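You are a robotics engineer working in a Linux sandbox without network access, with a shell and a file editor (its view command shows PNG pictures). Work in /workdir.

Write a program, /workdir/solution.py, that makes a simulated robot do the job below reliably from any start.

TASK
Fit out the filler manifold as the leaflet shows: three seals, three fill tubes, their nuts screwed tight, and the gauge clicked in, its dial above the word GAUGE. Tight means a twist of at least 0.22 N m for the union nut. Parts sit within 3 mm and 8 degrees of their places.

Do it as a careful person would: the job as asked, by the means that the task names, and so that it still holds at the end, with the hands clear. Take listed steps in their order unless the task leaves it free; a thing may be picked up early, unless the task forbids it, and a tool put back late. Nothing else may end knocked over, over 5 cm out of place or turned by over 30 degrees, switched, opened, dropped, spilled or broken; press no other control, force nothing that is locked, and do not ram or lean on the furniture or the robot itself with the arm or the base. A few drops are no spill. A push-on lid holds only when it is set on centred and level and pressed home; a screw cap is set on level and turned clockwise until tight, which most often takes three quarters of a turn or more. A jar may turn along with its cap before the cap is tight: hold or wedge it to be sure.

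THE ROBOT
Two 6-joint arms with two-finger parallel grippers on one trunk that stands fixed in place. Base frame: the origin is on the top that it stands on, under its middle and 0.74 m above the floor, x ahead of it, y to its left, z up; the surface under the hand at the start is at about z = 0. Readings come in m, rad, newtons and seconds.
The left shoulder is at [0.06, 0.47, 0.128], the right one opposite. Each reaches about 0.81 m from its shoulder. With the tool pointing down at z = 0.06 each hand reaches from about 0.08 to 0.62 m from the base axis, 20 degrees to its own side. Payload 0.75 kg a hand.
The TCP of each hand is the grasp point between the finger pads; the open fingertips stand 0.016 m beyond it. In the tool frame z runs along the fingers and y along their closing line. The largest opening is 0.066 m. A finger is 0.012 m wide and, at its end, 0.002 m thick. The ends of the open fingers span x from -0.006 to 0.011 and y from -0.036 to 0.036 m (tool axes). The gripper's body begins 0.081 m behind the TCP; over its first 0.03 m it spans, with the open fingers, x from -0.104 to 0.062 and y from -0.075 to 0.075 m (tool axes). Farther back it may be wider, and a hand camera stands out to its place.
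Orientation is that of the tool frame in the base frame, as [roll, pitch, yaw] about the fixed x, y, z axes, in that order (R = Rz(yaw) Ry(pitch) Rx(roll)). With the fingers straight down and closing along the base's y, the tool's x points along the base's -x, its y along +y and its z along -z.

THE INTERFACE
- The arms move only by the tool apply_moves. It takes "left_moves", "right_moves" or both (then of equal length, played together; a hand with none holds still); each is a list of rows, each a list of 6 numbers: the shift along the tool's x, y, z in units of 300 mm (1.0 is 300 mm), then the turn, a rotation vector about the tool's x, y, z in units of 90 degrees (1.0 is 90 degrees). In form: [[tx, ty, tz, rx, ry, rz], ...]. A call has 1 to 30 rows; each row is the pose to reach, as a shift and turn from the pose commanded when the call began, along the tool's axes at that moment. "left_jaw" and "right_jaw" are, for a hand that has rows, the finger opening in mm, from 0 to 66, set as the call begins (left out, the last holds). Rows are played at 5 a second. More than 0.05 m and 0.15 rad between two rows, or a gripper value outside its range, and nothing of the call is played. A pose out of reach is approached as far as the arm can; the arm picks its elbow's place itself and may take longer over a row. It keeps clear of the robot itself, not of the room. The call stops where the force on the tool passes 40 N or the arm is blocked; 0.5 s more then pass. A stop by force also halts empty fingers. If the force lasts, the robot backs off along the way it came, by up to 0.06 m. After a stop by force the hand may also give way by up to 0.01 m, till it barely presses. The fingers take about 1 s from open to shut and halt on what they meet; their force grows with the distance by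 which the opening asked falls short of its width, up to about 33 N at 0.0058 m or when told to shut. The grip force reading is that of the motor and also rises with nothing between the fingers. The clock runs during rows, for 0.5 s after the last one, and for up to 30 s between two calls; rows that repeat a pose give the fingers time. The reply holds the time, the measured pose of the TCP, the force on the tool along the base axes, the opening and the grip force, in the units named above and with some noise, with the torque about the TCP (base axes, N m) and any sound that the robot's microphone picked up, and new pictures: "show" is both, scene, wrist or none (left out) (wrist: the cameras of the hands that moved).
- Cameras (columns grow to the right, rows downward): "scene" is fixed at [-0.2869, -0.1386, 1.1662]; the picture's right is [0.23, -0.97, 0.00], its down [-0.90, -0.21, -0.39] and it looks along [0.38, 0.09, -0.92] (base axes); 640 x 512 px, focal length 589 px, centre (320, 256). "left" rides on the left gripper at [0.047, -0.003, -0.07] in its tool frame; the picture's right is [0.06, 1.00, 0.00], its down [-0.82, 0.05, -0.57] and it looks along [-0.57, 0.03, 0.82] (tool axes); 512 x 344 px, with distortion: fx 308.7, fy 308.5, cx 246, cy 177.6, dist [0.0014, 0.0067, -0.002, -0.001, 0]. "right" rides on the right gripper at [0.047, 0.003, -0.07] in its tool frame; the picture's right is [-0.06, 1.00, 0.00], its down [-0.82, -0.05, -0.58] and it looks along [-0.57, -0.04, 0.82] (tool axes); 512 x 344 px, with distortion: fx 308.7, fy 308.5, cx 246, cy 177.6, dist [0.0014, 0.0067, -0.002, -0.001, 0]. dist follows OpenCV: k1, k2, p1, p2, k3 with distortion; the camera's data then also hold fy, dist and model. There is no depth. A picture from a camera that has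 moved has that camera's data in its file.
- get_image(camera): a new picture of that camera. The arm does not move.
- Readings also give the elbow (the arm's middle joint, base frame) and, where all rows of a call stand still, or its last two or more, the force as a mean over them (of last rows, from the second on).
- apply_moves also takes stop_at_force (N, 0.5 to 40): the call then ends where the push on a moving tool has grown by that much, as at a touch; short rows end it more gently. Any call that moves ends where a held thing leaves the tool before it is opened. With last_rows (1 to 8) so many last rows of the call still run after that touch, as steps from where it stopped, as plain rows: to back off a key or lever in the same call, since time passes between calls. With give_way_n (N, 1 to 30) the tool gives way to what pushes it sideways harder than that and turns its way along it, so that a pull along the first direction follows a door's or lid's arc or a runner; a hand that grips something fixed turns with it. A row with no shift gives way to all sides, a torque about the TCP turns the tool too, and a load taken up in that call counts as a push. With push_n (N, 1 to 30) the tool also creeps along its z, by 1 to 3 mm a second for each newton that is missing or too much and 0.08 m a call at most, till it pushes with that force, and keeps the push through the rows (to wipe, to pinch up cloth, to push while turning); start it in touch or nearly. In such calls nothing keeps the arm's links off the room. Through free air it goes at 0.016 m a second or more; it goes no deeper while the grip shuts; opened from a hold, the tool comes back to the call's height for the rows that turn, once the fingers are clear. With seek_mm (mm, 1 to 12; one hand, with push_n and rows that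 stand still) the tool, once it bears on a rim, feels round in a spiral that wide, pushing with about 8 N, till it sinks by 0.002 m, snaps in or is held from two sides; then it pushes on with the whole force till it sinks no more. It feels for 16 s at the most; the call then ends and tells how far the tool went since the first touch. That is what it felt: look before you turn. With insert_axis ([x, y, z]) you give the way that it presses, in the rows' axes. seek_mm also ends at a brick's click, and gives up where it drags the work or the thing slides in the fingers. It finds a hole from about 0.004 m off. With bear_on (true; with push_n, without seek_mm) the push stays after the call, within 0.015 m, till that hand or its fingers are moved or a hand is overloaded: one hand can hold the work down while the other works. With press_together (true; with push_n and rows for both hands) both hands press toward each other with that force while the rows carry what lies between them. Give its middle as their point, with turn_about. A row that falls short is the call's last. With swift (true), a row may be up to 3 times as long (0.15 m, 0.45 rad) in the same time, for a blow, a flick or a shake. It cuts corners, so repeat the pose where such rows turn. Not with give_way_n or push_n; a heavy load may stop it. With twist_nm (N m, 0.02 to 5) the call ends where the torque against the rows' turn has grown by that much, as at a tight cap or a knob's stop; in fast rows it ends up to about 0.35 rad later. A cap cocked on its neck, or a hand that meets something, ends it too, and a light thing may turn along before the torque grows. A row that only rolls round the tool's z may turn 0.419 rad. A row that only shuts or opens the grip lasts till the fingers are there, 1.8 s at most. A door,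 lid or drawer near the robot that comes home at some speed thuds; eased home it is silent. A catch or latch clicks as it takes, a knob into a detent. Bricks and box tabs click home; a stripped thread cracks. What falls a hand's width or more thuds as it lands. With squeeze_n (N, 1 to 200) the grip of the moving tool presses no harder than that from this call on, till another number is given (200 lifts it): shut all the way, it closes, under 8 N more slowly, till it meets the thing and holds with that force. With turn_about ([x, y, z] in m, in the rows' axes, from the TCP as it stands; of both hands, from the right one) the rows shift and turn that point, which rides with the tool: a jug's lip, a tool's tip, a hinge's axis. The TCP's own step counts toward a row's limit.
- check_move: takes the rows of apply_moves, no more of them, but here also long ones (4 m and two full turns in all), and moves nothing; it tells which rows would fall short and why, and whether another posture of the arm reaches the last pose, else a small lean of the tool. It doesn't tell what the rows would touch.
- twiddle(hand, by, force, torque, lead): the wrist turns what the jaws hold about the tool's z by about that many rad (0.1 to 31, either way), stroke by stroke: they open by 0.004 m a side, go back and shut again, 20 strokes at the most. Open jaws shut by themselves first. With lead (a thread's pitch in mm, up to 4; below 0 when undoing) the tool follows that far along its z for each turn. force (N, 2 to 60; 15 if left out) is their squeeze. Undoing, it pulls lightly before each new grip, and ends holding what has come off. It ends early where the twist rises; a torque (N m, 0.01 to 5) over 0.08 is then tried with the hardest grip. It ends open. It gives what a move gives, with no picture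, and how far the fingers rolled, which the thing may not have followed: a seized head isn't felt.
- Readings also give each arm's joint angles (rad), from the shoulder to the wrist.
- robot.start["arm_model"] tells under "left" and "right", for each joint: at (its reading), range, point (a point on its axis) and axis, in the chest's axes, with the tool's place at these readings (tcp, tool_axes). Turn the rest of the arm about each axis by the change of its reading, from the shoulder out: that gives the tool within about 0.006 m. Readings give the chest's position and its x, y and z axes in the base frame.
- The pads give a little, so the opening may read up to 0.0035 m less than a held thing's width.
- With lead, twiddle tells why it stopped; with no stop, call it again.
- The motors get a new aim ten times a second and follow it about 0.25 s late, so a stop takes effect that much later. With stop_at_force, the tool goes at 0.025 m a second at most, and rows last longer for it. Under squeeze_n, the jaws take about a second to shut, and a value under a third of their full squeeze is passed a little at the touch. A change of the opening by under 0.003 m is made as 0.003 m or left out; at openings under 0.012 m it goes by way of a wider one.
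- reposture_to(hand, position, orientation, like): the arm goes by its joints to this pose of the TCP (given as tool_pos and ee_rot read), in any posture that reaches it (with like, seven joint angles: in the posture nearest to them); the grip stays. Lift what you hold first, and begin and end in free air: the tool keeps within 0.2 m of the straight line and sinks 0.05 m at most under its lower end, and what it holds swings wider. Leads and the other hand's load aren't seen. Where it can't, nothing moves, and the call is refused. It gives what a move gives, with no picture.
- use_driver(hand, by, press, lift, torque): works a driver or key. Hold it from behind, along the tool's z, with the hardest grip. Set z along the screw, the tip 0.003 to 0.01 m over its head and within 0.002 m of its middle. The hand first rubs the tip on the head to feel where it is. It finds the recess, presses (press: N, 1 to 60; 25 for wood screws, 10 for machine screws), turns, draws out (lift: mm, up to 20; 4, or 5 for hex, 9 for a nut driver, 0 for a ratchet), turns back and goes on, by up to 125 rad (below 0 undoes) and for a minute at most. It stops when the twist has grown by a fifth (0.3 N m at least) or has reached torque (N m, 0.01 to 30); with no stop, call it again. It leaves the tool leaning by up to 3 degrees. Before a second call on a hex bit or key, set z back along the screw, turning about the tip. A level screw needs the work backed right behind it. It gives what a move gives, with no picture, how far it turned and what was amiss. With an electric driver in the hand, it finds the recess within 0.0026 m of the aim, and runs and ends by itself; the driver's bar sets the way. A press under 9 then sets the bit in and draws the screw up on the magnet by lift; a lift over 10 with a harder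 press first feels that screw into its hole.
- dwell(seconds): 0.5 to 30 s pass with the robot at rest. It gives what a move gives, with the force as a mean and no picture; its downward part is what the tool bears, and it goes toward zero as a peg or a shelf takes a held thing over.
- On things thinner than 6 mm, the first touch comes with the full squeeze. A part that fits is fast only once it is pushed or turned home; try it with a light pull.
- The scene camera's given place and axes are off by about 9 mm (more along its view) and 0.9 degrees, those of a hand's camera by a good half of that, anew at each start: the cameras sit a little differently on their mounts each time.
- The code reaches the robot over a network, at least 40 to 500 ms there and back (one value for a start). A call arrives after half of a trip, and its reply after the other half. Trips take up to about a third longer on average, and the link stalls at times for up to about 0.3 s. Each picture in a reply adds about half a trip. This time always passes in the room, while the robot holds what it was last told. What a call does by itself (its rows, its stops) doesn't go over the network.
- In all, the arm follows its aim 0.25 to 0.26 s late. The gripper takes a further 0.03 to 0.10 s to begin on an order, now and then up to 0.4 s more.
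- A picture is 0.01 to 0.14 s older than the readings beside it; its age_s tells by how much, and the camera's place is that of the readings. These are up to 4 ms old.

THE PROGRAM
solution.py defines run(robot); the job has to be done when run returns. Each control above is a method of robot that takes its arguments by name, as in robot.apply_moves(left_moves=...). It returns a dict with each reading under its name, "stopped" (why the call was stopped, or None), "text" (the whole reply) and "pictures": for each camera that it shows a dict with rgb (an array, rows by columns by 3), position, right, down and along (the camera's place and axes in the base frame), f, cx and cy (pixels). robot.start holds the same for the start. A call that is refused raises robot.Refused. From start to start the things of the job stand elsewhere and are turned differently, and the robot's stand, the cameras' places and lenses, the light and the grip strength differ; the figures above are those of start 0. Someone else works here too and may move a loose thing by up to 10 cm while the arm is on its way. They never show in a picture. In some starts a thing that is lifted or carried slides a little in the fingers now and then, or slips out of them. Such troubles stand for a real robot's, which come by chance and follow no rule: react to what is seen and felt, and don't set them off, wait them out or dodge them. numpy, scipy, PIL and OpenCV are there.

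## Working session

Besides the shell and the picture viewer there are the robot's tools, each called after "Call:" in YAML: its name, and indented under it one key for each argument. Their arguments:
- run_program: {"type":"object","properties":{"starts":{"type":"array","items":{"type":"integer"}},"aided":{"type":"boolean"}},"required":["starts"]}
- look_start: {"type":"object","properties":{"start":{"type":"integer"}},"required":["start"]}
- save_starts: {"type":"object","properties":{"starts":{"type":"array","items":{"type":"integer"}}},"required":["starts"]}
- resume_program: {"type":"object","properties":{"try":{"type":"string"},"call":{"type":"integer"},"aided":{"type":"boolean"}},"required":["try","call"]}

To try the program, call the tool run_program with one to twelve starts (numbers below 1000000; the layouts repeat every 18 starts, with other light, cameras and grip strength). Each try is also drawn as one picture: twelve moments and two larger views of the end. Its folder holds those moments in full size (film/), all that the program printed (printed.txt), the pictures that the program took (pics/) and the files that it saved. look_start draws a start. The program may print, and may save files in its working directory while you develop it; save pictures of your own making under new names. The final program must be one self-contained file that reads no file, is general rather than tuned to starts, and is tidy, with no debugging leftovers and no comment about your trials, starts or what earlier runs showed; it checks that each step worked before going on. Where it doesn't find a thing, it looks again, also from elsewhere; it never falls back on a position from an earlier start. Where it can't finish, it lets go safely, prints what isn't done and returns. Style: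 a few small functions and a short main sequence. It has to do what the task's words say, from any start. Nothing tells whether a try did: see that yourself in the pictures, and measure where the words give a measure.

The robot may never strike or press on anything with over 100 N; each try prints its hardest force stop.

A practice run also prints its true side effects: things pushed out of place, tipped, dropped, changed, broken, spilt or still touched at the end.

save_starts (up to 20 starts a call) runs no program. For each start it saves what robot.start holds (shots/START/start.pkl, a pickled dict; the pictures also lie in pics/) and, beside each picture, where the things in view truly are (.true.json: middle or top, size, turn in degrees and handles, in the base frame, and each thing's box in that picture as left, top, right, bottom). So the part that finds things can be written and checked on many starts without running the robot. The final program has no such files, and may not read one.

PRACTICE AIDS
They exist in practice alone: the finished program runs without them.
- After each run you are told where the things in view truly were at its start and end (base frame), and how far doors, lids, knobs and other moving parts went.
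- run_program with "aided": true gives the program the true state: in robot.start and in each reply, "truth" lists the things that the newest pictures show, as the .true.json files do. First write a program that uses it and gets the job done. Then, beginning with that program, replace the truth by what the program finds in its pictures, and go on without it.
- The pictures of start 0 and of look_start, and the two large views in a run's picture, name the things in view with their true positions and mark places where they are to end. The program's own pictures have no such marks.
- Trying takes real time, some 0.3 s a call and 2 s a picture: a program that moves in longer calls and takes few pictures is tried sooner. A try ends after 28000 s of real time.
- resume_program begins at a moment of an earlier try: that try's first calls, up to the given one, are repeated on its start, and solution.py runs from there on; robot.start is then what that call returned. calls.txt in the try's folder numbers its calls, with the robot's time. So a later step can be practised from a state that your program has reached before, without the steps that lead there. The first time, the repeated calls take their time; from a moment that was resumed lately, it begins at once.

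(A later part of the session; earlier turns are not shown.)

```bash
cd /workdir; cat src/e_calib.py src/f_survey.py
```

```text
# ---------------------------------------------------------------- calibration

class Station:
    """What is known of the bench: the two arms, where the fixtures stand and where the parts lie."""

    def __init__(self, robot):
        self.left, self.right = self.arms = Arm(robot, 'left'), Arm(robot, 'right')
        self.manifold = self.rack = self.stand = self.lost = None
        self.busy, self.mishaps = self.left, []
        self.fixtures = [box((-2000, 2000), (-2000, 2000), (0, 245)), box((480, 900), (-2000, 2000), (0, 2000))]
        self.parts = []

    def other(self, arm):
        return self.left if arm is self.right else self.right

    def solids(self, arm, but=None, other_arm=True):
        parts = [solid for part in self.parts if part is not but for solid in part.solids()]
        return ROBOT_SOLIDS + self.fixtures + parts + (self.other(arm).solids() if other_arm else [])

    def go(self, arm, q, **options):
        arm.travel(q, self.solids(arm), **options)

    def look(self, arm, q, **options):
        self.go(arm, q, rest=2, show='wrist', **options)
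        return arm.view()

    def take_turn(self, arm):
        """Puts the other arm out of the way."""
        self.busy, idle = arm, self.other(arm)
        rest = idle.joints(pose((0.27, 0.47 * idle.side, 0.34), tool_axes(np.pi, -0.1)))
        if norm(idle.q - rest) > 0.3:
            self.go(idle, rest)


def viewpoints(arm, solids, targets, ranges, yaws, pitches, margin=0.025):
    """Reachable, free joint readings at which the hand camera has a target just beyond the fingertips."""
    choice = grid(np.arange(len(targets)), ranges, yaws, pitches)
    axes = tool_axes(choice[:, 2], choice[:, 3])
    sight = np.array([0, 0, 0.035]) - arm.eye[:3, 3]
    spot = arm.eye[:3, 3] + choice[:, 1:2] * sight / norm(sight)
    q = arm.joints(pose(np.array(targets)[choice[:, 0].astype(int)] - np.einsum('nij,nj->ni', axes, spot), axes))
    q = q[arm.slack(q) > 0.04]
    return q[arm.clearance(q, solids) > margin]


def calibrate_eye(arm):
    """Finds where the hand camera sits relative to the fingers, from their outlines at several openings."""
    sights = []
    for opening in (0.044, 0.022, OPEN):
        arm.hold(6, jaw=opening, show='wrist')
        edges = finger_edges(arm.width)
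        sights.append((View(arm.reply['pictures'][arm.name], arm.eye), lambda eye, edges=edges: edges))
    shifts = MM * grid(np.arange(-18, 19, 1.2), np.arange(-14, 15, 1.2), np.arange(-18, 19, 2.4))
    support = sum(edge_support(view, model(None), pose(), pose(shifts)) for view, model in sights)
    fingers, share, _ = fit_edges(sights, pose(shifts[np.argmax(support)]), [0.01] * 3 + [0.005] * 3, (6, 4, 2.5))
    note('eye', arm.name, share, to_twist(fingers) / MM)
    if share > 0.5:
        arm.eye = inv(fingers) @ arm.eye
    return share > 0.5


def solve_errors(station):
    """Fits both arms' errors and the manifold's place to all sightings of it."""
    count = len(ERROR_SPREAD)

    def residuals(x):
        parts = [x[3:]]
        for arm, errors in zip(station.arms, x[3:].reshape(2, count) * ERROR_SPREAD):
            if arm.sightings:
                q, seen, weight = map(np.array, zip(*arm.sightings))
                twist = to_twist(inv(true_pose(q, arm.side, errors) @ arm.eye @ seen) @ flat_pose(*x[:3]))
                parts.append(np.einsum('nij,nj->ni', weight, twist).ravel())
        return np.concatenate(parts)

    x = np.r_[to_twist(station.manifold)[[0, 1, 5]], *[arm.errors / ERROR_SPREAD for arm in station.arms]]
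    result = least_squares(residuals, x, loss='soft_l1', f_scale=3, x_scale='jac', max_nfev=25)
    station.manifold = flat_pose(*result.x[:3])
    station.left.errors, station.right.errors = result.x[3:].reshape(2, count) * ERROR_SPREAD
    note('solve', result.x[:3], 'rms', np.sqrt(np.mean(result.fun[2 * count:] ** 2)), abs(result.fun[2 * count:]).max())


def match_manifold(view, guess, span):
    """Fits the manifold to a picture in which it may lie up to span radians off its guess."""
    edges = manifold_edges(view.eye_in(guess))
    steps = np.arange(-span, span + 1e-6, 0.009)
    turns = view.camera @ pose(axes=rot(grid(steps, steps, steps[::2]))) @ inv(view.camera)
    start = turns[np.argmax(edge_support(view, edges[::3], guess, turns @ guess))] @ guess
    spread = [0.03] * 3 + [0.1] * 3
    T = fit_edges([(view, manifold_edges)], start, spread, (12, 8, 5))[0]
    across = edges[np.abs(edges[:, 4]) < 0.9]
    slides = T @ pose(np.outer(np.arange(-0.05, 0.05, MM), Y))
    T, share, covariance = fit_edges([(view, manifold_edges)], slides[np.argmax(edge_support(view, across, T, slides))], spread, (6, 4, 2.5))
    return T, min(share, 0.1 + fit_edges([(view, lambda eye: across)], T, [1e-6] * 6, [2.5])[1]), covariance


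def sight_manifold(station, arm, view):
    """Adds what this picture shows of the manifold to the calibration; says whether it showed it."""
    fits = []
    if station.manifold is not None:
        fits.append(match_manifold(view, station.manifold, 0.12 if len(arm.sightings) < 4 else 0.036))
    if not arm.sightings:
        guesses = search(view, MANIFOLD_MARKS, 0.004, np.arange(-180, 180, 3) * DEG, 0.6, 2)
        fits += [match_manifold(view, guess, 0.045) for guess in guesses]
    T, share, covariance = max(fits, key=lambda fit: fit[1], default=(None, 0, None))
    note('sight', arm.name, len(fits), share, None if T is None else to_twist(T) / MM)
    if share < 0.68 or np.sum(view.shows(apply(T, MANIFOLD_EDGES[:, :3]))) < 50:
        return False
    covariance = 4 * covariance + np.diag([0.25 * MM] * 3 + [0.06 * DEG] * 3) ** 2
    arm.sightings.append((arm.q, inv(view.camera) @ T, np.linalg.cholesky(inv(covariance)).T))
    arm.pictures.append(view.picture)
    if station.manifold is None:
        station.manifold = flat_pose(*to_twist(T)[[0, 1, 5]])
    solve_errors(station)
    return True


def find_manifold(station, arm):
    """Looks along the bench from above until the hand camera is calibrated and has seen the manifold."""
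    eye_known = False
    for x, y, yaw in ((0.17, 0.05, 60), (0.08, 0.05, 70), (0.25, 0.1, 50), (0.15, -0.05, 80), (0.15, 0.15, 40)):
        middle = (x, -0.03 + y * arm.side, 0.14) if station.manifold is None else station.manifold[:3, 3] + (x - 0.17, y * arm.side - 0.07, 0.14)
        options = viewpoints(arm, station.solids(arm), [middle], (0.33, 0.3), -arm.side * DEG * (yaw + np.array([0, 15, -15, 30, -30])), DEG * np.array([45, 35, 55]))
        if len(options):
            station.look(arm, options[0])
            eye_known = eye_known or calibrate_eye(arm)
            if eye_known and sight_manifold(station, arm, arm.view()):
                return
    raise Trouble(f'the {arm.name} hand camera did not find the manifold')


def error_slopes(arm, q):
    """How the tool's pose at q, in steps of what can be seen, changes with each of the arm's errors."""
    base = inv(arm.tool(q))
    slopes = [to_twist(base @ true_pose(q, arm.side, arm.errors + step)) / 0.01 for step in 0.01 * np.diag(ERROR_SPREAD)]
    return np.stack(slopes, -1) / np.repeat([0.3 * MM, 0.12 * DEG], 3)[:, None]


def calibrate(station, arm, wanted=11):
    """Views the manifold from the postures about which the arm's calibration is least sure."""
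    station.take_turn(arm)
    find_manifold(station, arm)
    tried = [arm.q]
    while len(arm.sightings) < wanted and len(tried) < 2 * wanted:
        floor = 235 if len(arm.sightings) < 4 else 180
        station.fixtures = placed(station.manifold, [box((-900, 900), (-900, 900), (0, floor)), box((170, 900), (-900, 900), (0, 270)), WALL])
        targets = apply(station.manifold, MM * grid([0], [-110, -40, 40], [137]))
        q = viewpoints(arm, station.solids(arm), targets, (0.17, 0.22, 0.3), np.arange(0, 360, 25) * DEG, np.array([-10, 5, 20, 40, 60]) * DEG)
        known = error_slopes(arm, np.array(tried)).reshape(-1, len(ERROR_SPREAD))
        slopes = error_slopes(arm, q)
        doubt = np.einsum('nij,jk,nik->n', slopes, inv(known.T @ known + np.eye(len(ERROR_SPREAD))), slopes)
        pull = 1.5 if len(arm.sightings) < 3 else 0.12
        best = q[np.argmax(np.log(doubt) - pull * norm(q - arm.q))]
        tried.append(best)
        with contextlib.suppress(Trouble):
            sight_manifold(station, arm, station.look(arm, best))
    if len(arm.sightings) < wanted - 3:
        raise Trouble(f'the {arm.name} arm could not be calibrated')


# ---------------------------------------------------------------- finding things

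NEEDED = ((SEAL, 3), (NUT, 3), (GAUGE, 1))


def find_fixture(model, views, known):
    """The pose of a fixture that agrees best with all the pictures together, or None."""
    views = [view.without(known) for view in views]
    guesses = np.array([T for view in views for T in search(view, model.marks, model.step, model.yaws, 0.62, 12)])
    if not len(guesses):
        return None
    scores, fits = np.array([view.agreement(model.marks, guesses).mean(-1) for view in views]), []
    votes = (np.maximum(scores - 0.5, 0) ** 4).sum(0)
    for _ in range(min(6, len(guesses))):
        best = np.argmax(votes)
        votes[norm(guesses[:, :3, 3] - guesses[best, :3, 3]) < 0.012] *= 0.1
        good = [(views[i], model.edges) for i in np.argsort(-scores[:, best])[:6] if scores[i, best] > 0.55]
        T, share, covariance = fit_edges(good, guesses[best], [0.012, 0.012, MM, 1e-4, 1e-4, 0.04], (8, 4, 2.5), wide=True)
        score = max(view.agreement(model.marks, T).mean() for view, _ in good)
        note('fixture', model.name, len(good), share, score, to_twist(T) / MM, np.sqrt(np.diag(covariance))[:2] / MM)
        if share > 0.7 and score > 0.6 and covariance[0, 0] + covariance[1, 1] < (3 * MM) ** 2:
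            fits.append((share * score, T))
    return max(fits, key=lambda fit: fit[0])[1] if fits else None


def find_parts(model, view, fixtures):
    """Poses of the parts of one kind that this picture shows lying on the bench."""
    found = []
    for guess in search(view, model.marks, model.step, model.yaws, 0.68, 6):
        if in_sight(view.camera[:3, 3], apply(guess, model.marks[2:4, :3]), fixtures).all():
            T, share, _ = fit_edges([(view, model.edges)], guess, model.spread, (5, 3, 2.5), wide=model is GAUGE)
            if share > 0.6 and view.agreement(model.marks, T).mean() > 0.68:
                found.append(T)
    return found


def note_parts(station, view):
    """Adds the loose parts that a picture shows and that are not known yet."""
    view = view.without([solid for part in station.parts if part.seat for solid in part.solids()])
    for model, _ in NEEDED:
        for T in find_parts(model, view, station.fixtures):
            if all(norm(part.pose[:3, 3] - T[:3, 3]) > 0.02 for part in station.parts):
                station.parts.append(Part(model, T))


def sweep(station, views, near=None, count=16):
    """Yields new views of the bench, each of what has been seen least so far."""
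    cells = apply(station.manifold, grid(np.arange(-0.27, 0.33, 0.025), np.arange(-0.55, 0.5, 0.025), [0.01]))
    hiding = placed(station.manifold, MANIFOLD_SOLIDS) + ROBOT_SOLIDS[1:]
    cells = cells[distance(cells, hiding) > 0.005]
    worth = np.ones(len(cells)) if near is None else 0.03 + np.exp(-(norm((cells - near)[:, :2]) / 0.12) ** 2)

    def seen(view):
        close = view.shows(cells) & (norm(cells - view.camera[:3, 3]) < 0.52)
        close[close] = in_sight(view.camera[:3, 3], cells[close], hiding)
        return close

    for _ in range(count):
        for view in views:
            worth[seen(view)] *= 0.3
        choices = []
        for arm in station.arms:
            targets = cells[RANDOM.choice(len(cells), 14, p=worth / worth.sum())]
            options = viewpoints(arm, station.solids(arm, other_arm=False), targets, (0.33, 0.42), FULL_TURN[::6], np.array([0, 25, 45]) * DEG)
            for q in RANDOM.permutation(options)[:40]:
                gain = worth @ seen(View(arm.pictures[0], arm.tool(q) @ arm.eye, finger_outlines(arm.eye, OPEN)))
                choices.append((gain / (1 + 0.12 * norm(q - arm.q)) * (1 if arm is station.busy else 0.75), arm, q))
        _, arm, q = max(choices, key=lambda choice: choice[0])
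        station.take_turn(arm)
        views = [station.look(arm, q, jaw=OPEN)]
        yield views[0]


def find_fixtures(station, views):
    """Finds the leaflet, the rack and the stand, and from then on plans round them."""
    found, known = {}, placed(station.manifold, MANIFOLD_SOLIDS + [WALL])
    for view in sweep(station, list(views)):
        views.append(view)
        for model in (LEAFLET, RACK, STAND):
            masked = known + ROBOT_SOLIDS[1:]
            if model.name not in found and search(view.without(masked), model.marks, model.step, model.yaws, 0.64, 1):
                T = find_fixture(model, views[-14:], masked)
                if T is not None:
                    found[model.name], known = T, known + placed(T, model.solids)
        note('survey', list(found))
        if len(found) == 3:
            station.fixtures, station.rack, station.stand = known, found[RACK.name], found[STAND.name]
            return
    raise Trouble('the leaflet, the tube rack or the gauge stand was not found')


def find_loose_parts(station, views=(), count=16):
    """Searches the bench until all loose parts are known, first where one was last lost."""
    def complete():
        return all(sum(part.model is model for part in station.parts) >= needed for model, needed in NEEDED)

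    for view in views:
        note_parts(station, view)
    for view in () if complete() else sweep(station, views, station.lost, count):
        note_parts(station, view)
        note('parts', [part.model.name for part in station.parts])
        if complete():
            break


def survey(station):
    views = [View(picture, arm.tool(q) @ arm.eye, finger_outlines(arm.eye, OPEN))
             for arm in station.arms for picture, (q, _, _) in zip(arm.pictures, arm.sightings)]
    find_fixtures(station, views)
    station.parts = [Part(TUBE, T, Seat(T @ SPINS, 0.045, 0.065, (RACK.edges, station.rack))) for T in station.rack @ pose(RACK_HOLES)]
    find_loose_parts(station, views)
```

```bash
cd /workdir; cat src/g_handle.py
```

```text
# ---------------------------------------------------------------- planning a carry

# How a part is held: grips (cost, tool pose in its frame), turns that leave it alike, its width and squeeze,
# the point that enters a seat first, and balls (mm) that cover it.
Hold = collections.namedtuple('Hold', 'grips spins width squeeze tip balls')
# Where a part goes: its poses there, how deep its tip goes in, how high the way in begins, and the fixture (edges, pose).
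Seat = collections.namedtuple('Seat', 'poses depth over landmark')

PAD = MM * np.array([2.5, 0, 12])
FINGER_END = MM * np.array([(-6, 0, 16), (8.7, 0, 16)])
SPINS = pose(axes=rot(FULL_TURN[::2, None] * Z))
GAP = 0.016
HOVER = 0.04


def raised(T, height):
    return pose(height * Z) @ T


def low_grip(pitch, lowest, yaw=0, pad=PAD):
    """The tool's pose on an upright round part: pads on its axis, fingertips down to the given height."""
    axes = tool_axes(yaw * DEG, pitch * DEG)
    return pose((lowest - ((FINGER_END - pad) @ axes[2]).min()) * Z - axes @ pad, axes)


def round_grips(pitches, lowest, extra_cost=0):
    return [(abs(pitch) / 60 + extra_cost, low_grip(pitch, lowest)) for pitch in pitches]


GAUGE_TIP = MM * np.array([54, 0, 12])
ON_ITS_PLUG = pose(axes=rot(Y * np.pi / 2)) @ pose(-GAUGE_TIP)
GAUGE_BALLS = [(0, 0, 12, 27), (32, 0, 12, 10), (48, 0, 12, 6)]

PITCHES = (0, 12, -12, 24, -24, 34, -34, -46)

SEAL_HOLD = Hold(round_grips(PITCHES, 3 * MM), SPINS, 0.024, 6, 0 * Z, [(0, 0, 5, 12)])
NUT_HOLD = Hold(round_grips(PITCHES, 4 * MM) + round_grips(PITCHES, 11 * MM, 0.3), SPINS, 0.04, 20, 0.02 * Z, [(0, 0, 15, 20)])
TUBE_HOLD = Hold([(abs(pitch - 64) / 60, low_grip(pitch, 0.1425)) for pitch in (64, 57, 71, 78)], SPINS, 0.012, 200, 0 * Z, [(0, 0, z, 7) for z in range(5, 140, 15)])
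LYING_GAUGE = Hold([(abs(pitch - 20) / 150 + abs(skew) / 80 + back / 600, low_grip(pitch, 3.5 * MM, skew + back + 180 * (pitch < 0), PAD - 7 * MM * Z))
                    for pitch in (17, 24, 11, 30, 36, 0, -20, -30, -38, -46) for skew in (0, 18, -18, 36, -36) for back in (0, 180)],
                   pose()[None], 0.05, 200, GAUGE_TIP, GAUGE_BALLS)
STANDING_GAUGE = Hold([(abs(pitch + 38) / 60, inv(ON_ITS_PLUG) @ pose(0.054 * Z, tool_axes(yaw * DEG, pitch * DEG)) @ pose(-PAD + 7 * MM * Z))
                       for pitch in (-38, -30, -46) for yaw in (90, -90)], pose()[None], 0.024, 200, GAUGE_TIP, GAUGE_BALLS)


def merit(station, arm, tools, top, width, but):
    """How good each tool pose is for going straight up to a height and down: free of things and within reach."""
    worst = np.zeros(len(tools))
    table, *solids = station.solids(arm, but, other_arm=False)
    for height in (0, top, top / 2):
        q = arm.joints(raised(tools, height))
        body = (apply(raised(tools, height), HAND_BALLS[:, :3])[..., 2] - HAND_BALLS[:, 3]).min(-1)
        score = 2 * np.minimum(arm.slack(q) - 0.25, 0) + 1.5 * np.minimum(q[:, 2] - 0.95, 0)
        ok = (arm.slack(q) > 0.02) & np.isfinite(worst)
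        room = np.minimum(arm.clearance(q[ok], solids + placed(pose(-0.015 * Z), [table]), width, NO_BALLS), body[ok])
        score[ok] += np.where(room > 0.003, 60 * np.minimum(room - 0.015, 0), -np.inf)
        worst = np.where(ok, np.minimum(worst, score), -np.inf)
    for T in station.mishaps:
        worst -= 0.5 * np.exp(-(norm(turn_of(inv(T) @ tools)) / 0.4) ** 2) * (norm(tools[:, :2, 3] - T[:2, 3]) < 0.03)
    return worst


def rise_of(part):
    return max(part.seat.over if part.seat else 0, HOVER)


def carries(station, part, hold, sources, seat):
    """For each arm and grip, the merits of taking the part at each source pose to each pose of the seat."""
    width = min(hold.width + GAP, OPEN)
    for arm, (cost, grip) in itertools.product(station.arms, hold.grips):
        first = merit(station, arm, sources @ grip, rise_of(part), width, part)
        if np.isfinite(first.max()):
            second = merit(station, arm, seat.poses @ grip, max(seat.over, HOVER), width, part)
            way = norm(arm.joints(sources @ grip)[:, None] - arm.joints(seat.poses @ grip))
            yield arm, grip, first[:, None] + second - cost - 0.04 * way


def plan_carry(station, parts, hold, seat):
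    """The best choice of part, arm, grip and pose in the seat; the part's frame is spun to suit the grip."""
    best, plan = -np.inf, None
    for part in parts:
        for arm, grip, merits in carries(station, part, hold, part.pose @ hold.spins, seat):
            i, j = np.unravel_index(np.argmax(merits), merits.shape)
            if merits[i, j] > best:
                best, plan = merits[i, j], (part, arm, grip, part.pose @ hold.spins[i], seat.poses[j])
    if plan is None:
        return None
    part, arm, grip, part.pose, goal = plan
    note('plan', part.model.name, best, arm.name, 'pitch', np.arcsin((part.pose @ grip)[2, 0]) / DEG, arm.joints(part.pose @ grip), arm.joints(goal @ grip))
    return part, arm, grip, goal


def good_sources(station, part, hold, poses, seat):
    """Those of the poses from which the part could best be taken to the seat."""
    plain = hold._replace(grips=sorted(hold.grips, key=lambda grip: grip[0])[:6])
    merits = np.max([np.full(len(poses), -np.inf)] + [merits.max(1) for _, _, merits in carries(station, part, plain, poses, seat)], 0)
    best = np.argsort(-merits)[:40]
    if not np.isfinite(merits[best[0]]):
        raise Trouble(f'no arm can bring the {part.model.name} to its place')
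    return poses[best[merits[best] > merits[best[0]] - 0.4]]


def halfway_seat(station, part, hold, seat):
    """Free places on the bench from which the part could be taken to the seat."""
    spots = station.manifold @ flat_pose(*RANDOM.uniform([-0.16, -0.42, -np.pi], [0.18, 0.3, np.pi], (900, 3)).T)
    spots = spots[distance(spots[:, :3, 3] + 0.005 * Z, station.solids(station.left, part, False)[1:]) > 0.02 + hold.width]
    return Seat((good_sources(station, part, hold, spots, seat)[:, None] @ hold.spins[::3]).reshape(-1, 4, 4), 0, HOVER, None)


# ---------------------------------------------------------------- carrying

HOPS = np.vstack([0 * X, 0 * X, circle((0, 0, 0), 2.2, 5)[[0, 2, 4, 1, 3]]])


def look_again(station, part, hold, view):
    """Corrects a part's place from a close view, and gives how far it was off; a part that is gone is forgotten."""
    spread = [1.2 * MM, 2 * MM, 2 * MM, 0.15, 0.01, 0.01] if hold is STANDING_GAUGE else part.model.spread
    T, share, _ = fit_edges([(view, part.model.edges)], part.pose, spread, wide=True)
    agreed = 1 if part.seat else view.agreement(part.model.marks, T).mean()
    note('again', part.model.name, share, agreed, to_twist(inv(part.pose) @ T) / MM)
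    if share < (0.35 if part.seat else 0.5) or agreed < 0.45:
        station.parts.remove(part)
        station.lost = part.pose[:3, 3]
        note_parts(station, view)
        raise Trouble(f'the {part.model.name} is not where it was')
    moved, part.pose = norm(T[:3, 3] - part.pose[:3, 3]), T
    return moved


def holds(arm, hold):
    return -0.006 < arm.width - hold.width < 0.004


def drift(station, views, seat):
    """How far from its known place the hand camera sees the seat."""
    if seat.landmark is None:
        return 0 * X
    edges, T = seat.landmark
    mouth = inv(T) @ pose(seat.poses[0, :3, 3] + seat.depth * Z)
    others = [solid for part in station.parts if norm(part.pose[:3, 3] - T[:3, 3]) > 5 * MM for solid in part.solids()]
    seen, share, covariance = fit_edges([(view.without(others), edges) for view in views], T, [0.8 * MM, 0.8 * MM, 0.15 * MM] + [0.003] * 3, (4, 3, 2.5), mouth)
    shift = (seen @ mouth - T @ mouth)[:3, 3]
    note('drift', share, shift / MM, np.sqrt(np.diag(covariance))[:3] / MM)
    return shift * (share > 0.55 and norm(shift) < 2 * MM)


def sink(arm, put, tip, until, step=3.5 * MM):
    """Lowers the held part in short steps; says whether it got down to that height above its place."""
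    stalls = 0
    while stalls < 2 and (height := arm.miss(put, tip)[2]) > until:
        arm.nudge(raised(put, height - step), tip, push=1)
        stalls = stalls + 1 if arm.miss(put, tip)[2] > height - step / 4 else 0
        note('  sink', arm.miss(put, tip) / MM, arm.reply[arm.name + '_ft_force'])
    return stalls < 2


class Carry:
    """One arm's hold on one part; held is the part's pose in the tool's frame."""

    def __init__(self, station, arm, part, hold):
        self.station, self.arm, self.part, self.hold = station, arm, part, hold
        self.opening, self.held = min(hold.width + GAP, OPEN), None

    def take(self, grip):
        station, arm, part = self.station, self.arm, self.part
        station.take_turn(arm)
        for _ in range(3):
            view = station.look(arm, arm.joints(raised(part.pose @ grip, HOVER)), jaw=self.opening)
            if look_again(station, part, self.hold, view) < 0.006:
                break
        note_parts(station, view)
        if np.isinf(merit(station, arm, part.pose @ grip[None], rise_of(part), self.opening, part)[0]):
            raise Trouble(f'something is in the way of the {part.model.name}')
        arm.glide(raised(part.pose @ grip, 0.02), rest=2, show='wrist')
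        look_again(station, part, self.hold, arm.view())
        arm.glide(raised(part.pose @ grip, 0.006))
        arm.settle(part.pose @ grip, PAD, 0.8 * MM, 5)
        arm.hold(8, jaw=0, squeeze_n=self.hold.squeeze)
        note('shut', arm.width, arm.miss(part.pose @ grip, PAD) / MM)
        if not holds(arm, self.hold):
            arm.hold(6, jaw=self.opening)
            raise Trouble(f'the fingers missed the {part.model.name}')
        # The pads centre and square the part; only what lies in their plane stays as it was.
        off = to_twist(pose(-PAD) @ inv(arm.tool()) @ part.pose @ grip @ pose(PAD)) * [1, 0, 1, 0, 1, 0]
        self.held = pose(PAD) @ from_twist(off) @ pose(-PAD) @ inv(grip)
        self.bear()
        station.parts.remove(part)

    def measure(self):
        """Finds the part's pose in the tool's frame from the newest picture; gives the picture with the part masked."""
        arm, held, view, best = self.arm, self.held, self.arm.view(), 0.33
        if not holds(arm, self.hold):
            raise Trouble(f'the {self.part.model.name} slipped out')
        edges, shares = whole_tube_edges if self.hold is TUBE_HOLD else self.part.model.edges, []
        for slide, wide in ((1, False), (1, True), (3, True)):
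            spread = [3 * MM * slide, 0.7 * MM, 3 * MM * slide, 0.015, 0.05 * slide, 0.015]
            T, share, _ = fit_edges([(view, edges)], arm.tool() @ held, spread, (8, 4, 2.5), inv(held) @ pose(PAD), wide)
            shares.append(round(float(share), 2))
            if share > best + 0.07:
                self.held, best = inv(arm.tool()) @ T, share
            if best > 0.85:
                break
        note('in hand', shares, to_twist(pose(-PAD) @ self.held @ inv(held) @ pose(PAD)) / MM, 'w', arm.width, 'TRUE', true_in_hand(arm, self.part, self.held), keep(arm, self.part, held))
        self.bear()
        return view.without(placed(arm.tool() @ self.held, self.part.model.solids))

    def bear(self):
        balls = MM * np.array(self.hold.balls)
        self.arm.load = np.c_[apply(self.held, balls[:, :3]), balls[:, 3]]

    def sight_tip(self, over):
        """Measures a held tube beside its seat, where its far end shows against the bare bench."""
        station, arm = self.station, self.arm
        tools = pose(np.vstack([circle((0, 0, 0), radius, 12) for radius in (50, 70, 90, 120)])) @ over
        eyes, tips = (tools @ arm.eye)[:, None, :3, 3], (tools @ self.held)[:, None, :3, 3]
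        behind = tips + (tips - eyes) * tips[..., 2:] / (eyes - tips)[..., 2:] * np.linspace(0, 1, 12)[:, None]
        q, solids = arm.joints(tools), station.solids(arm)
        bare = np.minimum(distance(behind, solids[1:]).min(1), 0.03)
        good = (arm.slack(q) > 0.03) & (arm.clearance(q, solids) > 0.012)
        station.look(arm, q[np.argmax(np.where(good, 100 * bare - norm(q - arm.joints(over)), -np.inf))])
        return self.measure()

    def aim(self, seat, goal):
        """Brings the part over the seat and measures both, anew if it has slid; gives the tool's pose at which it would be home."""
        station, arm = self.station, self.arm
        for _ in range(3):
            views = [self.sight_tip(raised(goal @ inv(self.held), seat.over))] if self.hold is TUBE_HOLD else []
            before = self.held
            station.look(arm, arm.joints(raised(goal @ inv(self.held), seat.over)))
            views.append(self.measure())
            slide = to_twist(pose(-PAD) @ self.held @ inv(before) @ pose(PAD))
            if norm(slide[:3]) < 2 * MM and norm(slide[3:]) < 2.5 * DEG:
                self.held = before if self.hold is TUBE_HOLD else self.held
                break
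        return pose(drift(station, views, seat)) @ goal @ inv(self.held)

    def set_in(self, seat, goal):
        """Lowers the part into the seat, trying round about where it lands on the rim; gives the tool's pose at home."""
        arm = self.arm
        for hop in HOPS:
            put = pose(hop) @ self.aim(seat, goal)
            tip = apply(self.held, self.hold.tip[None])[0]
            arm.glide(raised(put, seat.depth + 8 * MM))
            arm.settle(raised(put, seat.depth + 3.5 * MM), tip, 0.6 * MM, 6)
            if not seat.depth:
                arm.nudge(raised(put, -2 * MM), tip, push=2)
                return put
            if sink(arm, put, tip, seat.depth - 8 * MM):
                break
            note('landed on the rim', hop / MM)
            arm.glide(raised(arm.tool(), 0.012))
        else:
            raise Trouble(f'the {self.part.model.name} did not go in')
        for height in np.arange(seat.depth - 0.02, 0.005, -0.02):
            arm.glide(raised(put, height), step=0.005, push=1)
            note('  down', arm.miss(put, tip) / MM, arm.reply[arm.name + '_ft_force'])
            if arm.miss(put, tip)[2] > height + 0.008:
                raise Trouble(f'the {self.part.model.name} stuck on its way in')
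        sink(arm, put, tip, -1 * MM)
        note('down', arm.miss(put, tip) / MM)
        return put

    def let_go(self):
        self.station.parts.append(self.part)
        self.arm.load = NO_BALLS
        self.arm.hold(5, jaw=min(self.hold.width + GAP * 0.75, OPEN))
        self.arm.glide(raised(self.arm.tool(), HOVER - 0.005), rest=2, show='wrist')

    def give_up(self, seat, goal):
        """Returns the part to where it was taken; one that has slipped out is expected in the seat that it was over."""
        station, arm, part = self.station, self.arm, self.part
        arm.hold(4, show='wrist')
        arm.view()
        now = arm.tool() @ self.held
        station.lost = now[:3, 3]
        if holds(arm, self.hold):
            station.mishaps.append(arm.tool())
            height = max(part.pose[2, 3] + rise_of(part), goal[2, 3] + seat.over)
            arm.glide(raised(arm.tool(), max(height - now[2, 3], 0)), step=0.006)
            self.set_in(part.seat or Seat(part.pose[None], 0, HOVER, None), part.pose)
            return self.let_go()
        if seat.landmark and norm((now - goal)[:2, 3]) < 0.015:
            part.pose, part.seat = goal, seat
        if part.seat and norm((now - part.pose)[:2, 3]) < 0.015:
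            station.parts.append(part)


def carry(station, parts, hold, seat, finish=None):
    """Takes one of the parts to the seat, and gives it and the arm, which ends just above it."""
    plan = plan_carry(station, parts, hold, seat)
    if plan is None:
        raise Trouble(f'no arm can carry the {parts[0].model.name}')
    part, arm, grip, goal = plan
    job = Carry(station, arm, part, hold)
    job.take(grip)
    try:
        arm.glide(raised(arm.tool(), rise_of(part)))
        put = job.set_in(seat, goal)
        if finish:
            finish(arm, put)
    except Trouble as trouble:
        note('carry trouble', trouble, arm.width)
        job.give_up(seat, goal)
        raise
    part.pose, part.seat = goal, seat if seat.landmark else None
    job.let_go()
    return part, arm


def bring(station, parts, hold, seat):
    """Carries a part to the seat, by way of a free place on the bench where no grip serves for the whole way."""
    if plan_carry(station, parts, hold, seat) is None:
        parts = [carry(station, parts, hold, halfway_seat(station, parts[0], hold, seat))[0]]
    return carry(station, parts, hold, seat)
```

```bash
cd /workdir; cat src/h_job.py; cat dev/hook.py dev/exp.py dev/show.py; cat dev/y7.py dev/y9.py dev/y5.py
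```

```text
# ---------------------------------------------------------------- the job

# The union nut's thread is three turns long; the torque that counts as tight allows for the friction in its reading.
THREAD = 6 * np.pi
TIGHT = 0.42


def spare(station, model):
    """The parts of a kind that are not fitted yet; the bench is searched for any that have gone."""
    def known():
        return [part for part in station.parts if part.model is model and not part.fitted]

    find_loose_parts(station, count=4 if known() else 16)
    if not known():
        raise Trouble(f'no {model.name} was found')
    return known()


def port_seat(station, port, height, depth, over):
    return Seat(station.manifold @ pose(port + height * Z) @ SPINS, depth, over, (manifold_edges, station.manifold))


def seal_is_seated(station, arm, seal):
    """Measures the seal on its port from two sides."""
    views, goal = [arm.view()], seal.pose
    options = viewpoints(arm, station.solids(arm), [goal[:3, 3]], [0.14], FULL_TURN[::3], np.array([-15, 0, 15, 30]) * DEG, 0.015)
    across = np.abs(arm.tool(options)[:, :3, 1] @ arm.tool()[:3, 1])
    if len(options):
        views.append(station.look(arm, options[np.argmin(3 * across + norm(options - arm.q))]))
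    for view in views:
        view.camera = pose(-drift(station, [view], seal.seat)) @ view.camera
    seal.pose, share, _ = fit_edges([(view, seal_top_edges) for view in views], goal, [3 * MM] * 3 + [0.15, 0.15, 1e-4], (10, 6, 4, 2.5), pose(5 * MM * Z))
    off = to_twist(pose(-5 * MM * Z) @ inv(goal) @ seal.pose @ pose(5 * MM * Z))
    note('seated?', share, off / MM, true_of(seal))
    return share > 0.5 and norm(off[:2]) < 2.2 * MM and off[2] < 1.7 * MM and norm(off[3:5]) < 6.5 * DEG


def fit_seal(station, port):
    seat = port_seat(station, port, -2 * MM, 0, 0.022)
    seals = spare(station, SEAL)
    seal, arm = bring(station, [seal for seal in seals if seal.seat] or seals, SEAL_HOLD, seat)
    seal.fitted = seal_is_seated(station, arm, seal)
    if not seal.fitted:
        seal.pose = pose(seal.pose[:3, 3])
        raise Trouble('the seal did not sit in its recess')


def fit_tube(station, port):
    seat = port_seat(station, port, -0.1265, 0.1345, 0.147)._replace(landmark=(seal_top_edges, station.manifold @ pose(port - 2 * MM * Z)))
    tube, arm = carry(station, spare(station, TUBE), TUBE_HOLD, seat)
    T, share, _ = fit_edges([(arm.view(), tube_edges)], tube.pose, [2 * MM] * 3 + [1e-4] * 3, wide=True)
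    note('tube home?', share, to_twist(inv(tube.pose) @ T) / MM, true_of(tube))
    tube.fitted = True


def fit_nut(station, port):
    nut, arm = bring(station, spare(station, NUT), NUT_HOLD, port_seat(station, port, -1 * MM, 0.02, 0.055))
    nut.fitted = True


def twist(arm, by):
    """Rolls the wrist clockwise, seen from above; gives the torque that it then holds."""
    rows = int(abs(by) / 0.38) + 1
    arm.send(arm.aim + np.outer(np.r_[np.arange(1, rows + 1) / rows, 1], [0, 0, 0, 0, 0, -arm.side * by]))
    return abs(arm.reply[arm.name + '_wrist_torque'][2])


def stroke(arm, grip, squeeze, stride, most, limit):
    """Grips the nut and turns it in strides, up to an angle or a torque; gives both, with open jaws."""
    arm.settle(grip, PAD * Z, 0.8 * MM, 5)
    arm.hold(7, jaw=0, squeeze_n=squeeze)
    if not holds(arm, NUT_HOLD):
        raise Trouble('the fingers missed the nut')
    arm.nudge(raised(arm.tool(), -MM), PAD * Z, push=2)
    first, torque, log = arm.q[5], 0, []
    most = min(most, 2.6 + first * arm.side)
    for _ in range(count := int(most / stride) + 1):
        torque = twist(arm, most / count / (1 if torque < 0.2 else 2))
        log.append((torque, round(float(norm(arm.miss(grip, PAD * Z)[:2])) / MM, 1)))
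        if torque >= limit:
            break
    arm.send(np.r_[arm.aim[:5], arm.q[5]][None])
    arm.hold(4, jaw=0.054)
    note('stroke', abs(arm.q[5] - first), log)
    return abs(arm.q[5] - first), torque


def tighten_nut(station, port):
    """Runs the nut down most of its thread with a light grip, then on in small steps with a firm one until it is tight."""
    nut = min((part for part in station.parts if part.model is NUT), key=lambda part: norm(part.pose[:3, 3] - apply(station.manifold, port[None])))
    tools = nut.pose @ SPINS @ low_grip(0, 4 * MM, pad=PAD * [0.3, 0, 1])
    arm = max(station.arms, key=lambda arm: np.median(merit(station, arm, tools, HOVER, 0.054, nut)))
    grip = tools[np.argmin(np.abs(arm.joints(tools)[:, 5] - 2.65 * arm.side))]
    station.take_turn(arm)
    view = station.look(arm, arm.joints(raised(grip, HOVER)), jaw=0.054)
    grip = pose(drift(station, [view], nut.seat)) @ grip
    arm.glide(raised(grip, 0.008))
    torque = 0
    for _ in range(10):
        free = 0.93 * THREAD - nut.turned
        firm = free < 0.3 or torque >= 0.2
        turn, torque = stroke(arm, raised(grip, -6 * MM * min(nut.turned / THREAD, 1)), *((200, 0.08, 2.6, TIGHT) if firm else (18, 1.3, free, 0.2)))
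        nut.turned += turn
        if firm and torque >= TIGHT:
            break
        for _ in range(2):
            twist(arm, -turn / 2)
    else:
        raise Trouble('the nut did not get tight')
    note('tight', nut.turned / 2 / np.pi, torque)
    arm.glide(raised(arm.tool(), HOVER + 0.01), rest=2, show='wrist')
    arm.view()


def click_in(arm, put):
    """Presses the plug home, harder each time; without a sound of the catch, a light pull has to show that it holds."""
    for force in (10, 16, 22, 28, 34, 0):
        if 'snap' in arm.heard or 'click' in arm.heard:
            return arm.nudge(arm.tool(), PAD, push=0)
        arm.nudge(arm.tool(), PAD, push=force, rest=3)
        note('press', force, arm.miss(put, PAD) / MM, arm.reply[arm.name + '_ft_force'])
    low = arm.tool()
    for _ in range(2):
        arm.nudge(raised(arm.tool(), 2.5 * MM), PAD, push=0)
    if arm.miss(low, PAD)[2] > 2 * MM or arm.miss(put, PAD)[2] > 3 * MM:
        raise Trouble('the gauge did not click in')


def stand_seat(station, gauge, socket):
    """Looks at the stand from close by; gives the gauge's poses in it from which it can be taken on to the socket."""
    arm = station.right
    options = viewpoints(arm, station.solids(arm), [station.stand[:3, 3]], (0.2, 0.25), FULL_TURN[::6], np.array([0, 15, 30]) * DEG)
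    station.take_turn(arm)
    view = station.look(arm, options[np.argmin(norm(options - arm.q))], jaw=OPEN)
    T, share, _ = fit_edges([(view, STAND.edges)], station.stand, [3 * MM, 3 * MM, MM, 1e-3, 1e-3, 0.05], wide=True)
    note('stand', share, to_twist(inv(station.stand) @ T) / MM)
    station.stand = T if share > 0.5 else station.stand
    poses = good_sources(station, gauge, STANDING_GAUGE, station.stand @ pose(15.6 * MM * Z) @ SPINS @ ON_ITS_PLUG, socket)
    return Seat(poses, 0.015, HOVER, (STAND.edges, station.stand))


def fit_gauge(station):
    """Stands the gauge up in its stand, takes it again from above and clicks it in with its dial to the front."""
    socket = Seat((station.manifold @ pose(SOCKET - 0.0135 * Z) @ ON_ITS_PLUG)[None], 0.0135, HOVER, (manifold_edges, station.manifold))
    gauges = spare(station, GAUGE)
    if gauges[0].seat is None:
        gauges = [bring(station, gauges, LYING_GAUGE, stand_seat(station, gauges[0], socket))[0]]
        checkpoint(station, 'stood')
    elif plan_carry(station, gauges, STANDING_GAUGE, socket) is None:
        gauges = [carry(station, gauges, STANDING_GAUGE, stand_seat(station, gauges[0], socket))[0]]
    station.left.heard = station.right.heard = ''
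    gauge, arm = carry(station, gauges, STANDING_GAUGE, socket, click_in)
    gauge.fitted = True


def back_off(station):
    """Frees the busy hand and lifts it clear."""
    arm = station.busy
    station.mishaps.append(arm.tool())
    arm.load = NO_BALLS
    with contextlib.suppress(Trouble):
        arm.hold(5, jaw=min(arm.width + GAP / 2, OPEN))
        arm.glide(raised(arm.tool(), 0.03 * (arm.tool()[2, 3] < 0.3)))


def attempt(station, step, *details):
    for tries_left in range(5, -1, -1):
        try:
            return step(station, *details)
        except Trouble as trouble:
            note('TROUBLE', step.__name__, trouble)
            back_off(station)
            if not tries_left:
                raise


def get_ready(station):
    for arm in station.arms:
        calibrate(station, arm)
    survey(station)


STEPS = [('finding the manifold and the parts', get_ready),
         *[(f'the seal of head {k + 1}', fit_seal, PORTS[k]) for k in (0, 2, 1)],
         *[(f'the tube of head {k + 1}', fit_tube, PORTS[k]) for k in (2, 1, 0)],
         *[(f'{what} the nut of head {k + 1}', step, PORTS[k]) for k in (0, 2, 1) for what, step in (('setting', fit_nut), ('tightening', tighten_nut))],
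         ('the gauge', fit_gauge)]


# ---- development harness
import pickle, sys, time, os, traceback
np.set_printoptions(precision=3, suppress=True, linewidth=200)
_log = open('notes.txt', 'w') if __name__ != 'lib' else sys.stdout
ROBOT = [None]
def note(*a):
    a = [round(float(x), 4) if isinstance(x, (float, np.floating)) else x for x in a]
    print('[%s]' % (ROBOT[0].n if ROBOT[0] else ''), *a, file=_log, flush=True)
class Proxy:
    def __init__(s, robot, n=0):
        s.robot, s.n, s.start, s.Refused = robot, n, robot.start, robot.Refused
    def __getattr__(s, name):
        if name.startswith('__'): raise AttributeError(name)
        def call(**kw):
            r = getattr(s.robot, name)(**kw); s.n += 1
            if r.get('truth'): s.truth = r['truth']
            extra = [l for l in r['text'].split('\n') if not l.startswith(('t:', 'left', 'right', 'chest', 'stops so far'))]
            if extra or r['stopped']: note(name, 'TEXT', extra, r['stopped'])
            with open('calls.pkl', 'ab') as f: pickle.dump((s.n, name, kw, r), f)
            return r
        return call
VIEWS = []
_view = Arm.view
def _logged_view(self):
    v = _view(self)
    with open('views.pkl', 'ab') as f: pickle.dump((ROBOT[0].n, self.name, v.picture, self.q, self.width, self.eye, self.errors, v.camera), f)
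    return v
Arm.view = _logged_view
def freeze(x):
    if isinstance(x, Model): return {'__model': x.name}
    if isinstance(x, Seat): return {'__seat': freeze(list(x))}
    if callable(x): return {'__edges': [manifold_edges, RACK.edges, STAND.edges, seal_top_edges].index(x)}
    if isinstance(x, (list, tuple)): return type(x)(freeze(y) for y in x)
    if type(x).__name__ in ('Arm', 'Station', 'Part'): return {'__cls': type(x).__name__, **{k: freeze(v) for k, v in vars(x).items() if k not in ('robot', 'reply', 'left', 'right', 'busy')}}
    return x
def thaw(x, robot):
    if isinstance(x, dict) and '__model' in x: return [m for m in (SEAL, NUT, TUBE, GAUGE) if m.name == x['__model']][0]
    if isinstance(x, dict) and '__seat' in x: return Seat(*thaw(x['__seat'], robot))
    if isinstance(x, dict) and '__edges' in x: return [manifold_edges, RACK.edges, STAND.edges, seal_top_edges][x['__edges']]
    if isinstance(x, (list, tuple)): return type(x)(thaw(y, robot) for y in x)
    if isinstance(x, dict) and '__cls' in x:
        o = object.__new__(globals()[x['__cls']]); vars(o).update({k: thaw(v, robot) for k, v in x.items() if k != '__cls'})
        if x['__cls'] == 'Arm': o.robot = robot; o.reply = robot.start if robot else None; vars(o).pop('lag', 0); o.heard = ''; '011' in CK[0] and o.forget_aim()
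        if x['__cls'] == 'Station': o.left, o.right = o.arms; vars(o).setdefault('lost', None); vars(o).setdefault('mishaps', []); o.busy = o.left
        if x['__cls'] == 'Part': vars(o).setdefault('seat', None); vars(o).setdefault('turned', 0)
        return o
    return x
def checkpoint(station, name):
    pickle.dump((ROBOT[0].n, freeze(station)), open(name + '.ck', 'wb')); note('CHECKPOINT', name)
CK = ['']
def restore(robot, path):
    CK[0] = path
    n, s = pickle.load(open(path, 'rb'))
    if robot: robot.n = n
    return thaw(s, robot)
def harness(main):
    def run(robot):
        ROBOT[0] = robot = Proxy(robot); t = time.time()
        try: main(robot)
        except Exception: note(traceback.format_exc()); print(traceback.format_exc()[-160:])
        note('real', time.time() - t, 'cpu', time.process_time())
    return run

TRUE_NAME = {'seal': 'tube seal', 'nut': 'union nut', 'tube': 'fill tube', 'gauge': 'pressure gauge'}
CENTRE = {'seal': (0, 0, .005), 'nut': (0, 0, .012), 'tube': (0, 0, .0825), 'gauge': (.0145, 0, .012)}
OFFSET = [np.zeros(3)]
def nearest_truth(model, T):
    c = apply(T, np.array([CENTRE[model.name]]))[0]
    ts = [t for t in getattr(ROBOT[0], 'truth', []) if t['name'] == TRUE_NAME[model.name]]
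    return (min(ts, key=lambda t: norm(t['centre'] - c)), c) if ts else (None, c)
_look_again = look_again
def look_again(station, part, hold, view):
    moved = _look_again(station, part, hold, view)
    t, c = nearest_truth(part.model, part.pose)
    if t: OFFSET[0] = c - t['centre']
    return moved
def true_in_hand(arm, part, held):
    t, c = nearest_truth(part.model, arm.tool() @ held)
    return t and ((arm.tool()[:3, :3].T @ (t['centre'] + OFFSET[0] - c) / MM).round(1), t['tilt'])
def keep(arm, part, held):
    with open('held.pkl', 'ab') as f: pickle.dump((ROBOT[0].n, part.model.name, held), f)
    return ''
def true_of(part):
    t, c = nearest_truth(part.model, part.pose)
    return t and (t['centre'], t['tilt'], t['yaw'])
def truth(name):
    return [(np.round(np.array(t['centre']) / MM).astype(int).tolist(), t['tilt'], t['yaw']) for t in ROBOT[0].truth if t['name'] == name]
import sys; sys.path.insert(0,'dev')
from lib import *
from mont import mont
def overlay(view, sets, scale=1, text='', crop=None):
    im=cv2.resize(view.picture['rgb'][:,:,::-1],None,fx=scale,fy=scale,interpolation=cv2.INTER_CUBIC)
    for P,col in sets:
        for u in (view.pixels(P) if P.shape[-1]==3 else P):
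            if np.all(np.abs(u)<3000): cv2.circle(im,tuple(np.round(((u+.5)*scale-.5)*16).astype(int)),14,col,-1,cv2.LINE_AA,4)
    if crop is not None:
        c,h=crop; u=np.int32(view.pixels(np.array(c))*scale); h=int(h*scale); im=np.pad(im,((h,h),(h,h),(0,0))); u=np.clip(u,0,np.array(im.shape[1::-1])-2*h); im=im[u[1]:u[1]+2*h,u[0]:u[0]+2*h]
    im=im[::-1,::-1].copy(); cv2.putText(im,str(text),(5,15),0,0.5,(0,255,255),1); return im
def stream(f):
    out=[]
    with open(f,'rb') as h:
        while True:
            try: out.append(pickle.load(h))
            except EOFError: return out
def views(run):
    V={}
    for n,name,pic,q,w,eye,err,cam in stream(run+'/views.pkl'):
        v=View(pic,cam,finger_outlines(eye,w)); v.name,v.q,v.w,v.eye,v.err,v.n=name,q,w,eye,err,n; V[n]=v
    return V
R_,G_,B_,Y_=(0,0,255),(0,255,0),(255,100,0),(0,255,255)
import sys,glob; sys.path.insert(0,'dev')
from show import *
import lib; lib.note=lambda *a:None
ims=[]
for arg in sys.argv[1:]:
    run,ns=arg.split(':'); run='runs/'+run
    V=views(run); H={n:held for n,name,held in stream(run+'/held.pkl')}; N=sorted(H)
    for n in map(int,ns.split(',')):
        v=V[n]; tool=v.camera@inv(v.eye); held=H[n]
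        T,share,_=fit_edges([(v,whole_tube_edges)],tool@held,[3*MM,.7*MM,3*MM,.015,.05,.015],(8,4,2.5),inv(held)@pose(PAD))
        im=overlay(v,[(apply(tool@held,whole_tube_edges(v.eye_in(tool@held))[:,:3]),R_),(apply(T,whole_tube_edges(v.eye_in(T))[:,:3]),G_)],2,'%s %d %.2f'%(run[-2:],n,share))
        ims.append(im[:,330:730])
mont(ims,'v/m.png',4)
import sys,glob; sys.path.insert(0,'dev')
from show import *
ims=[]
for s in sys.argv[1:]:
    run='runs/029_start'+s
    V=views(run); H=[(n,held) for n,name,held in stream(run+'/held.pkl') if name=='tube']
    n,held=H[0]; v=V[n]; T=v.camera@inv(v.eye)@held
    v.picture=dict(v.picture,rgb=np.uint8(255*(v.picture['rgb']/255.)**0.65))
    ims.append(overlay(v,[(apply(T,circle((0,0,165),3.8,24)),R_),(apply(T,circle((0,0,165),6,32)),G_),(apply(T,circle((0,0,139),12,48)),Y_),(apply(T,circle((0,0,139),6,24)),Y_)],4,'%s %d'%(s,n),crop=(apply(T,np.array([[0,0,.149]]))[0],66)))
mont(ims,'v/m.png',3)
import sys; sys.path.insert(0,'dev')
from show import *
ims=[]
for arg in sys.argv[1:]:
    s,ns=arg.split(':'); run=s if '_' in s else '028_start'+s
    V=views('runs/'+run); H={}
    for n,name,held in stream('runs/'+run+'/held.pkl'): H.setdefault(n,[]).append((name,held))
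    for n in map(int,ns.split(',')):
        v=V[n]; tool=v.camera@inv(v.eye); sets=[]
        for (name,held),col in zip(H.get(n,[]),(R_,G_)):
            T=tool@held; e={'tube':whole_tube_edges,'gauge':gauge_edges,'nut':NUT.edges,'seal':seal_edges}[name]
            sets.append((apply(T,e(v.eye_in(T))[:,:3]),col))
        ims.append(overlay(v,sets,1,'%s %d'%(s,n)))
mont(ims,'v/m.png',3)
```

```bash
cd /workdir; python3 dev/y9.py 33 10 14 20 35 11; ls runs | tail -14; ls runs/029_start33
```

```text
028_start34
028_start35
029_start10
029_start11
029_start12
029_start14
029_start15
029_start19
029_start20
029_start27
029_start33
029_start34
029_start35
029_start8
calls.pkl
calls.txt
film
film.png
held.pkl
notes.txt
pics
printed.txt
s1.ck
s10.ck
s11.ck
s12.ck
s13.ck
s14.ck
s2.ck
s3.ck
s4.ck
s5.ck
s6.ck
s7.ck
s8.ck
s9.ck
solution.py
stood.ck
views.pkl
```

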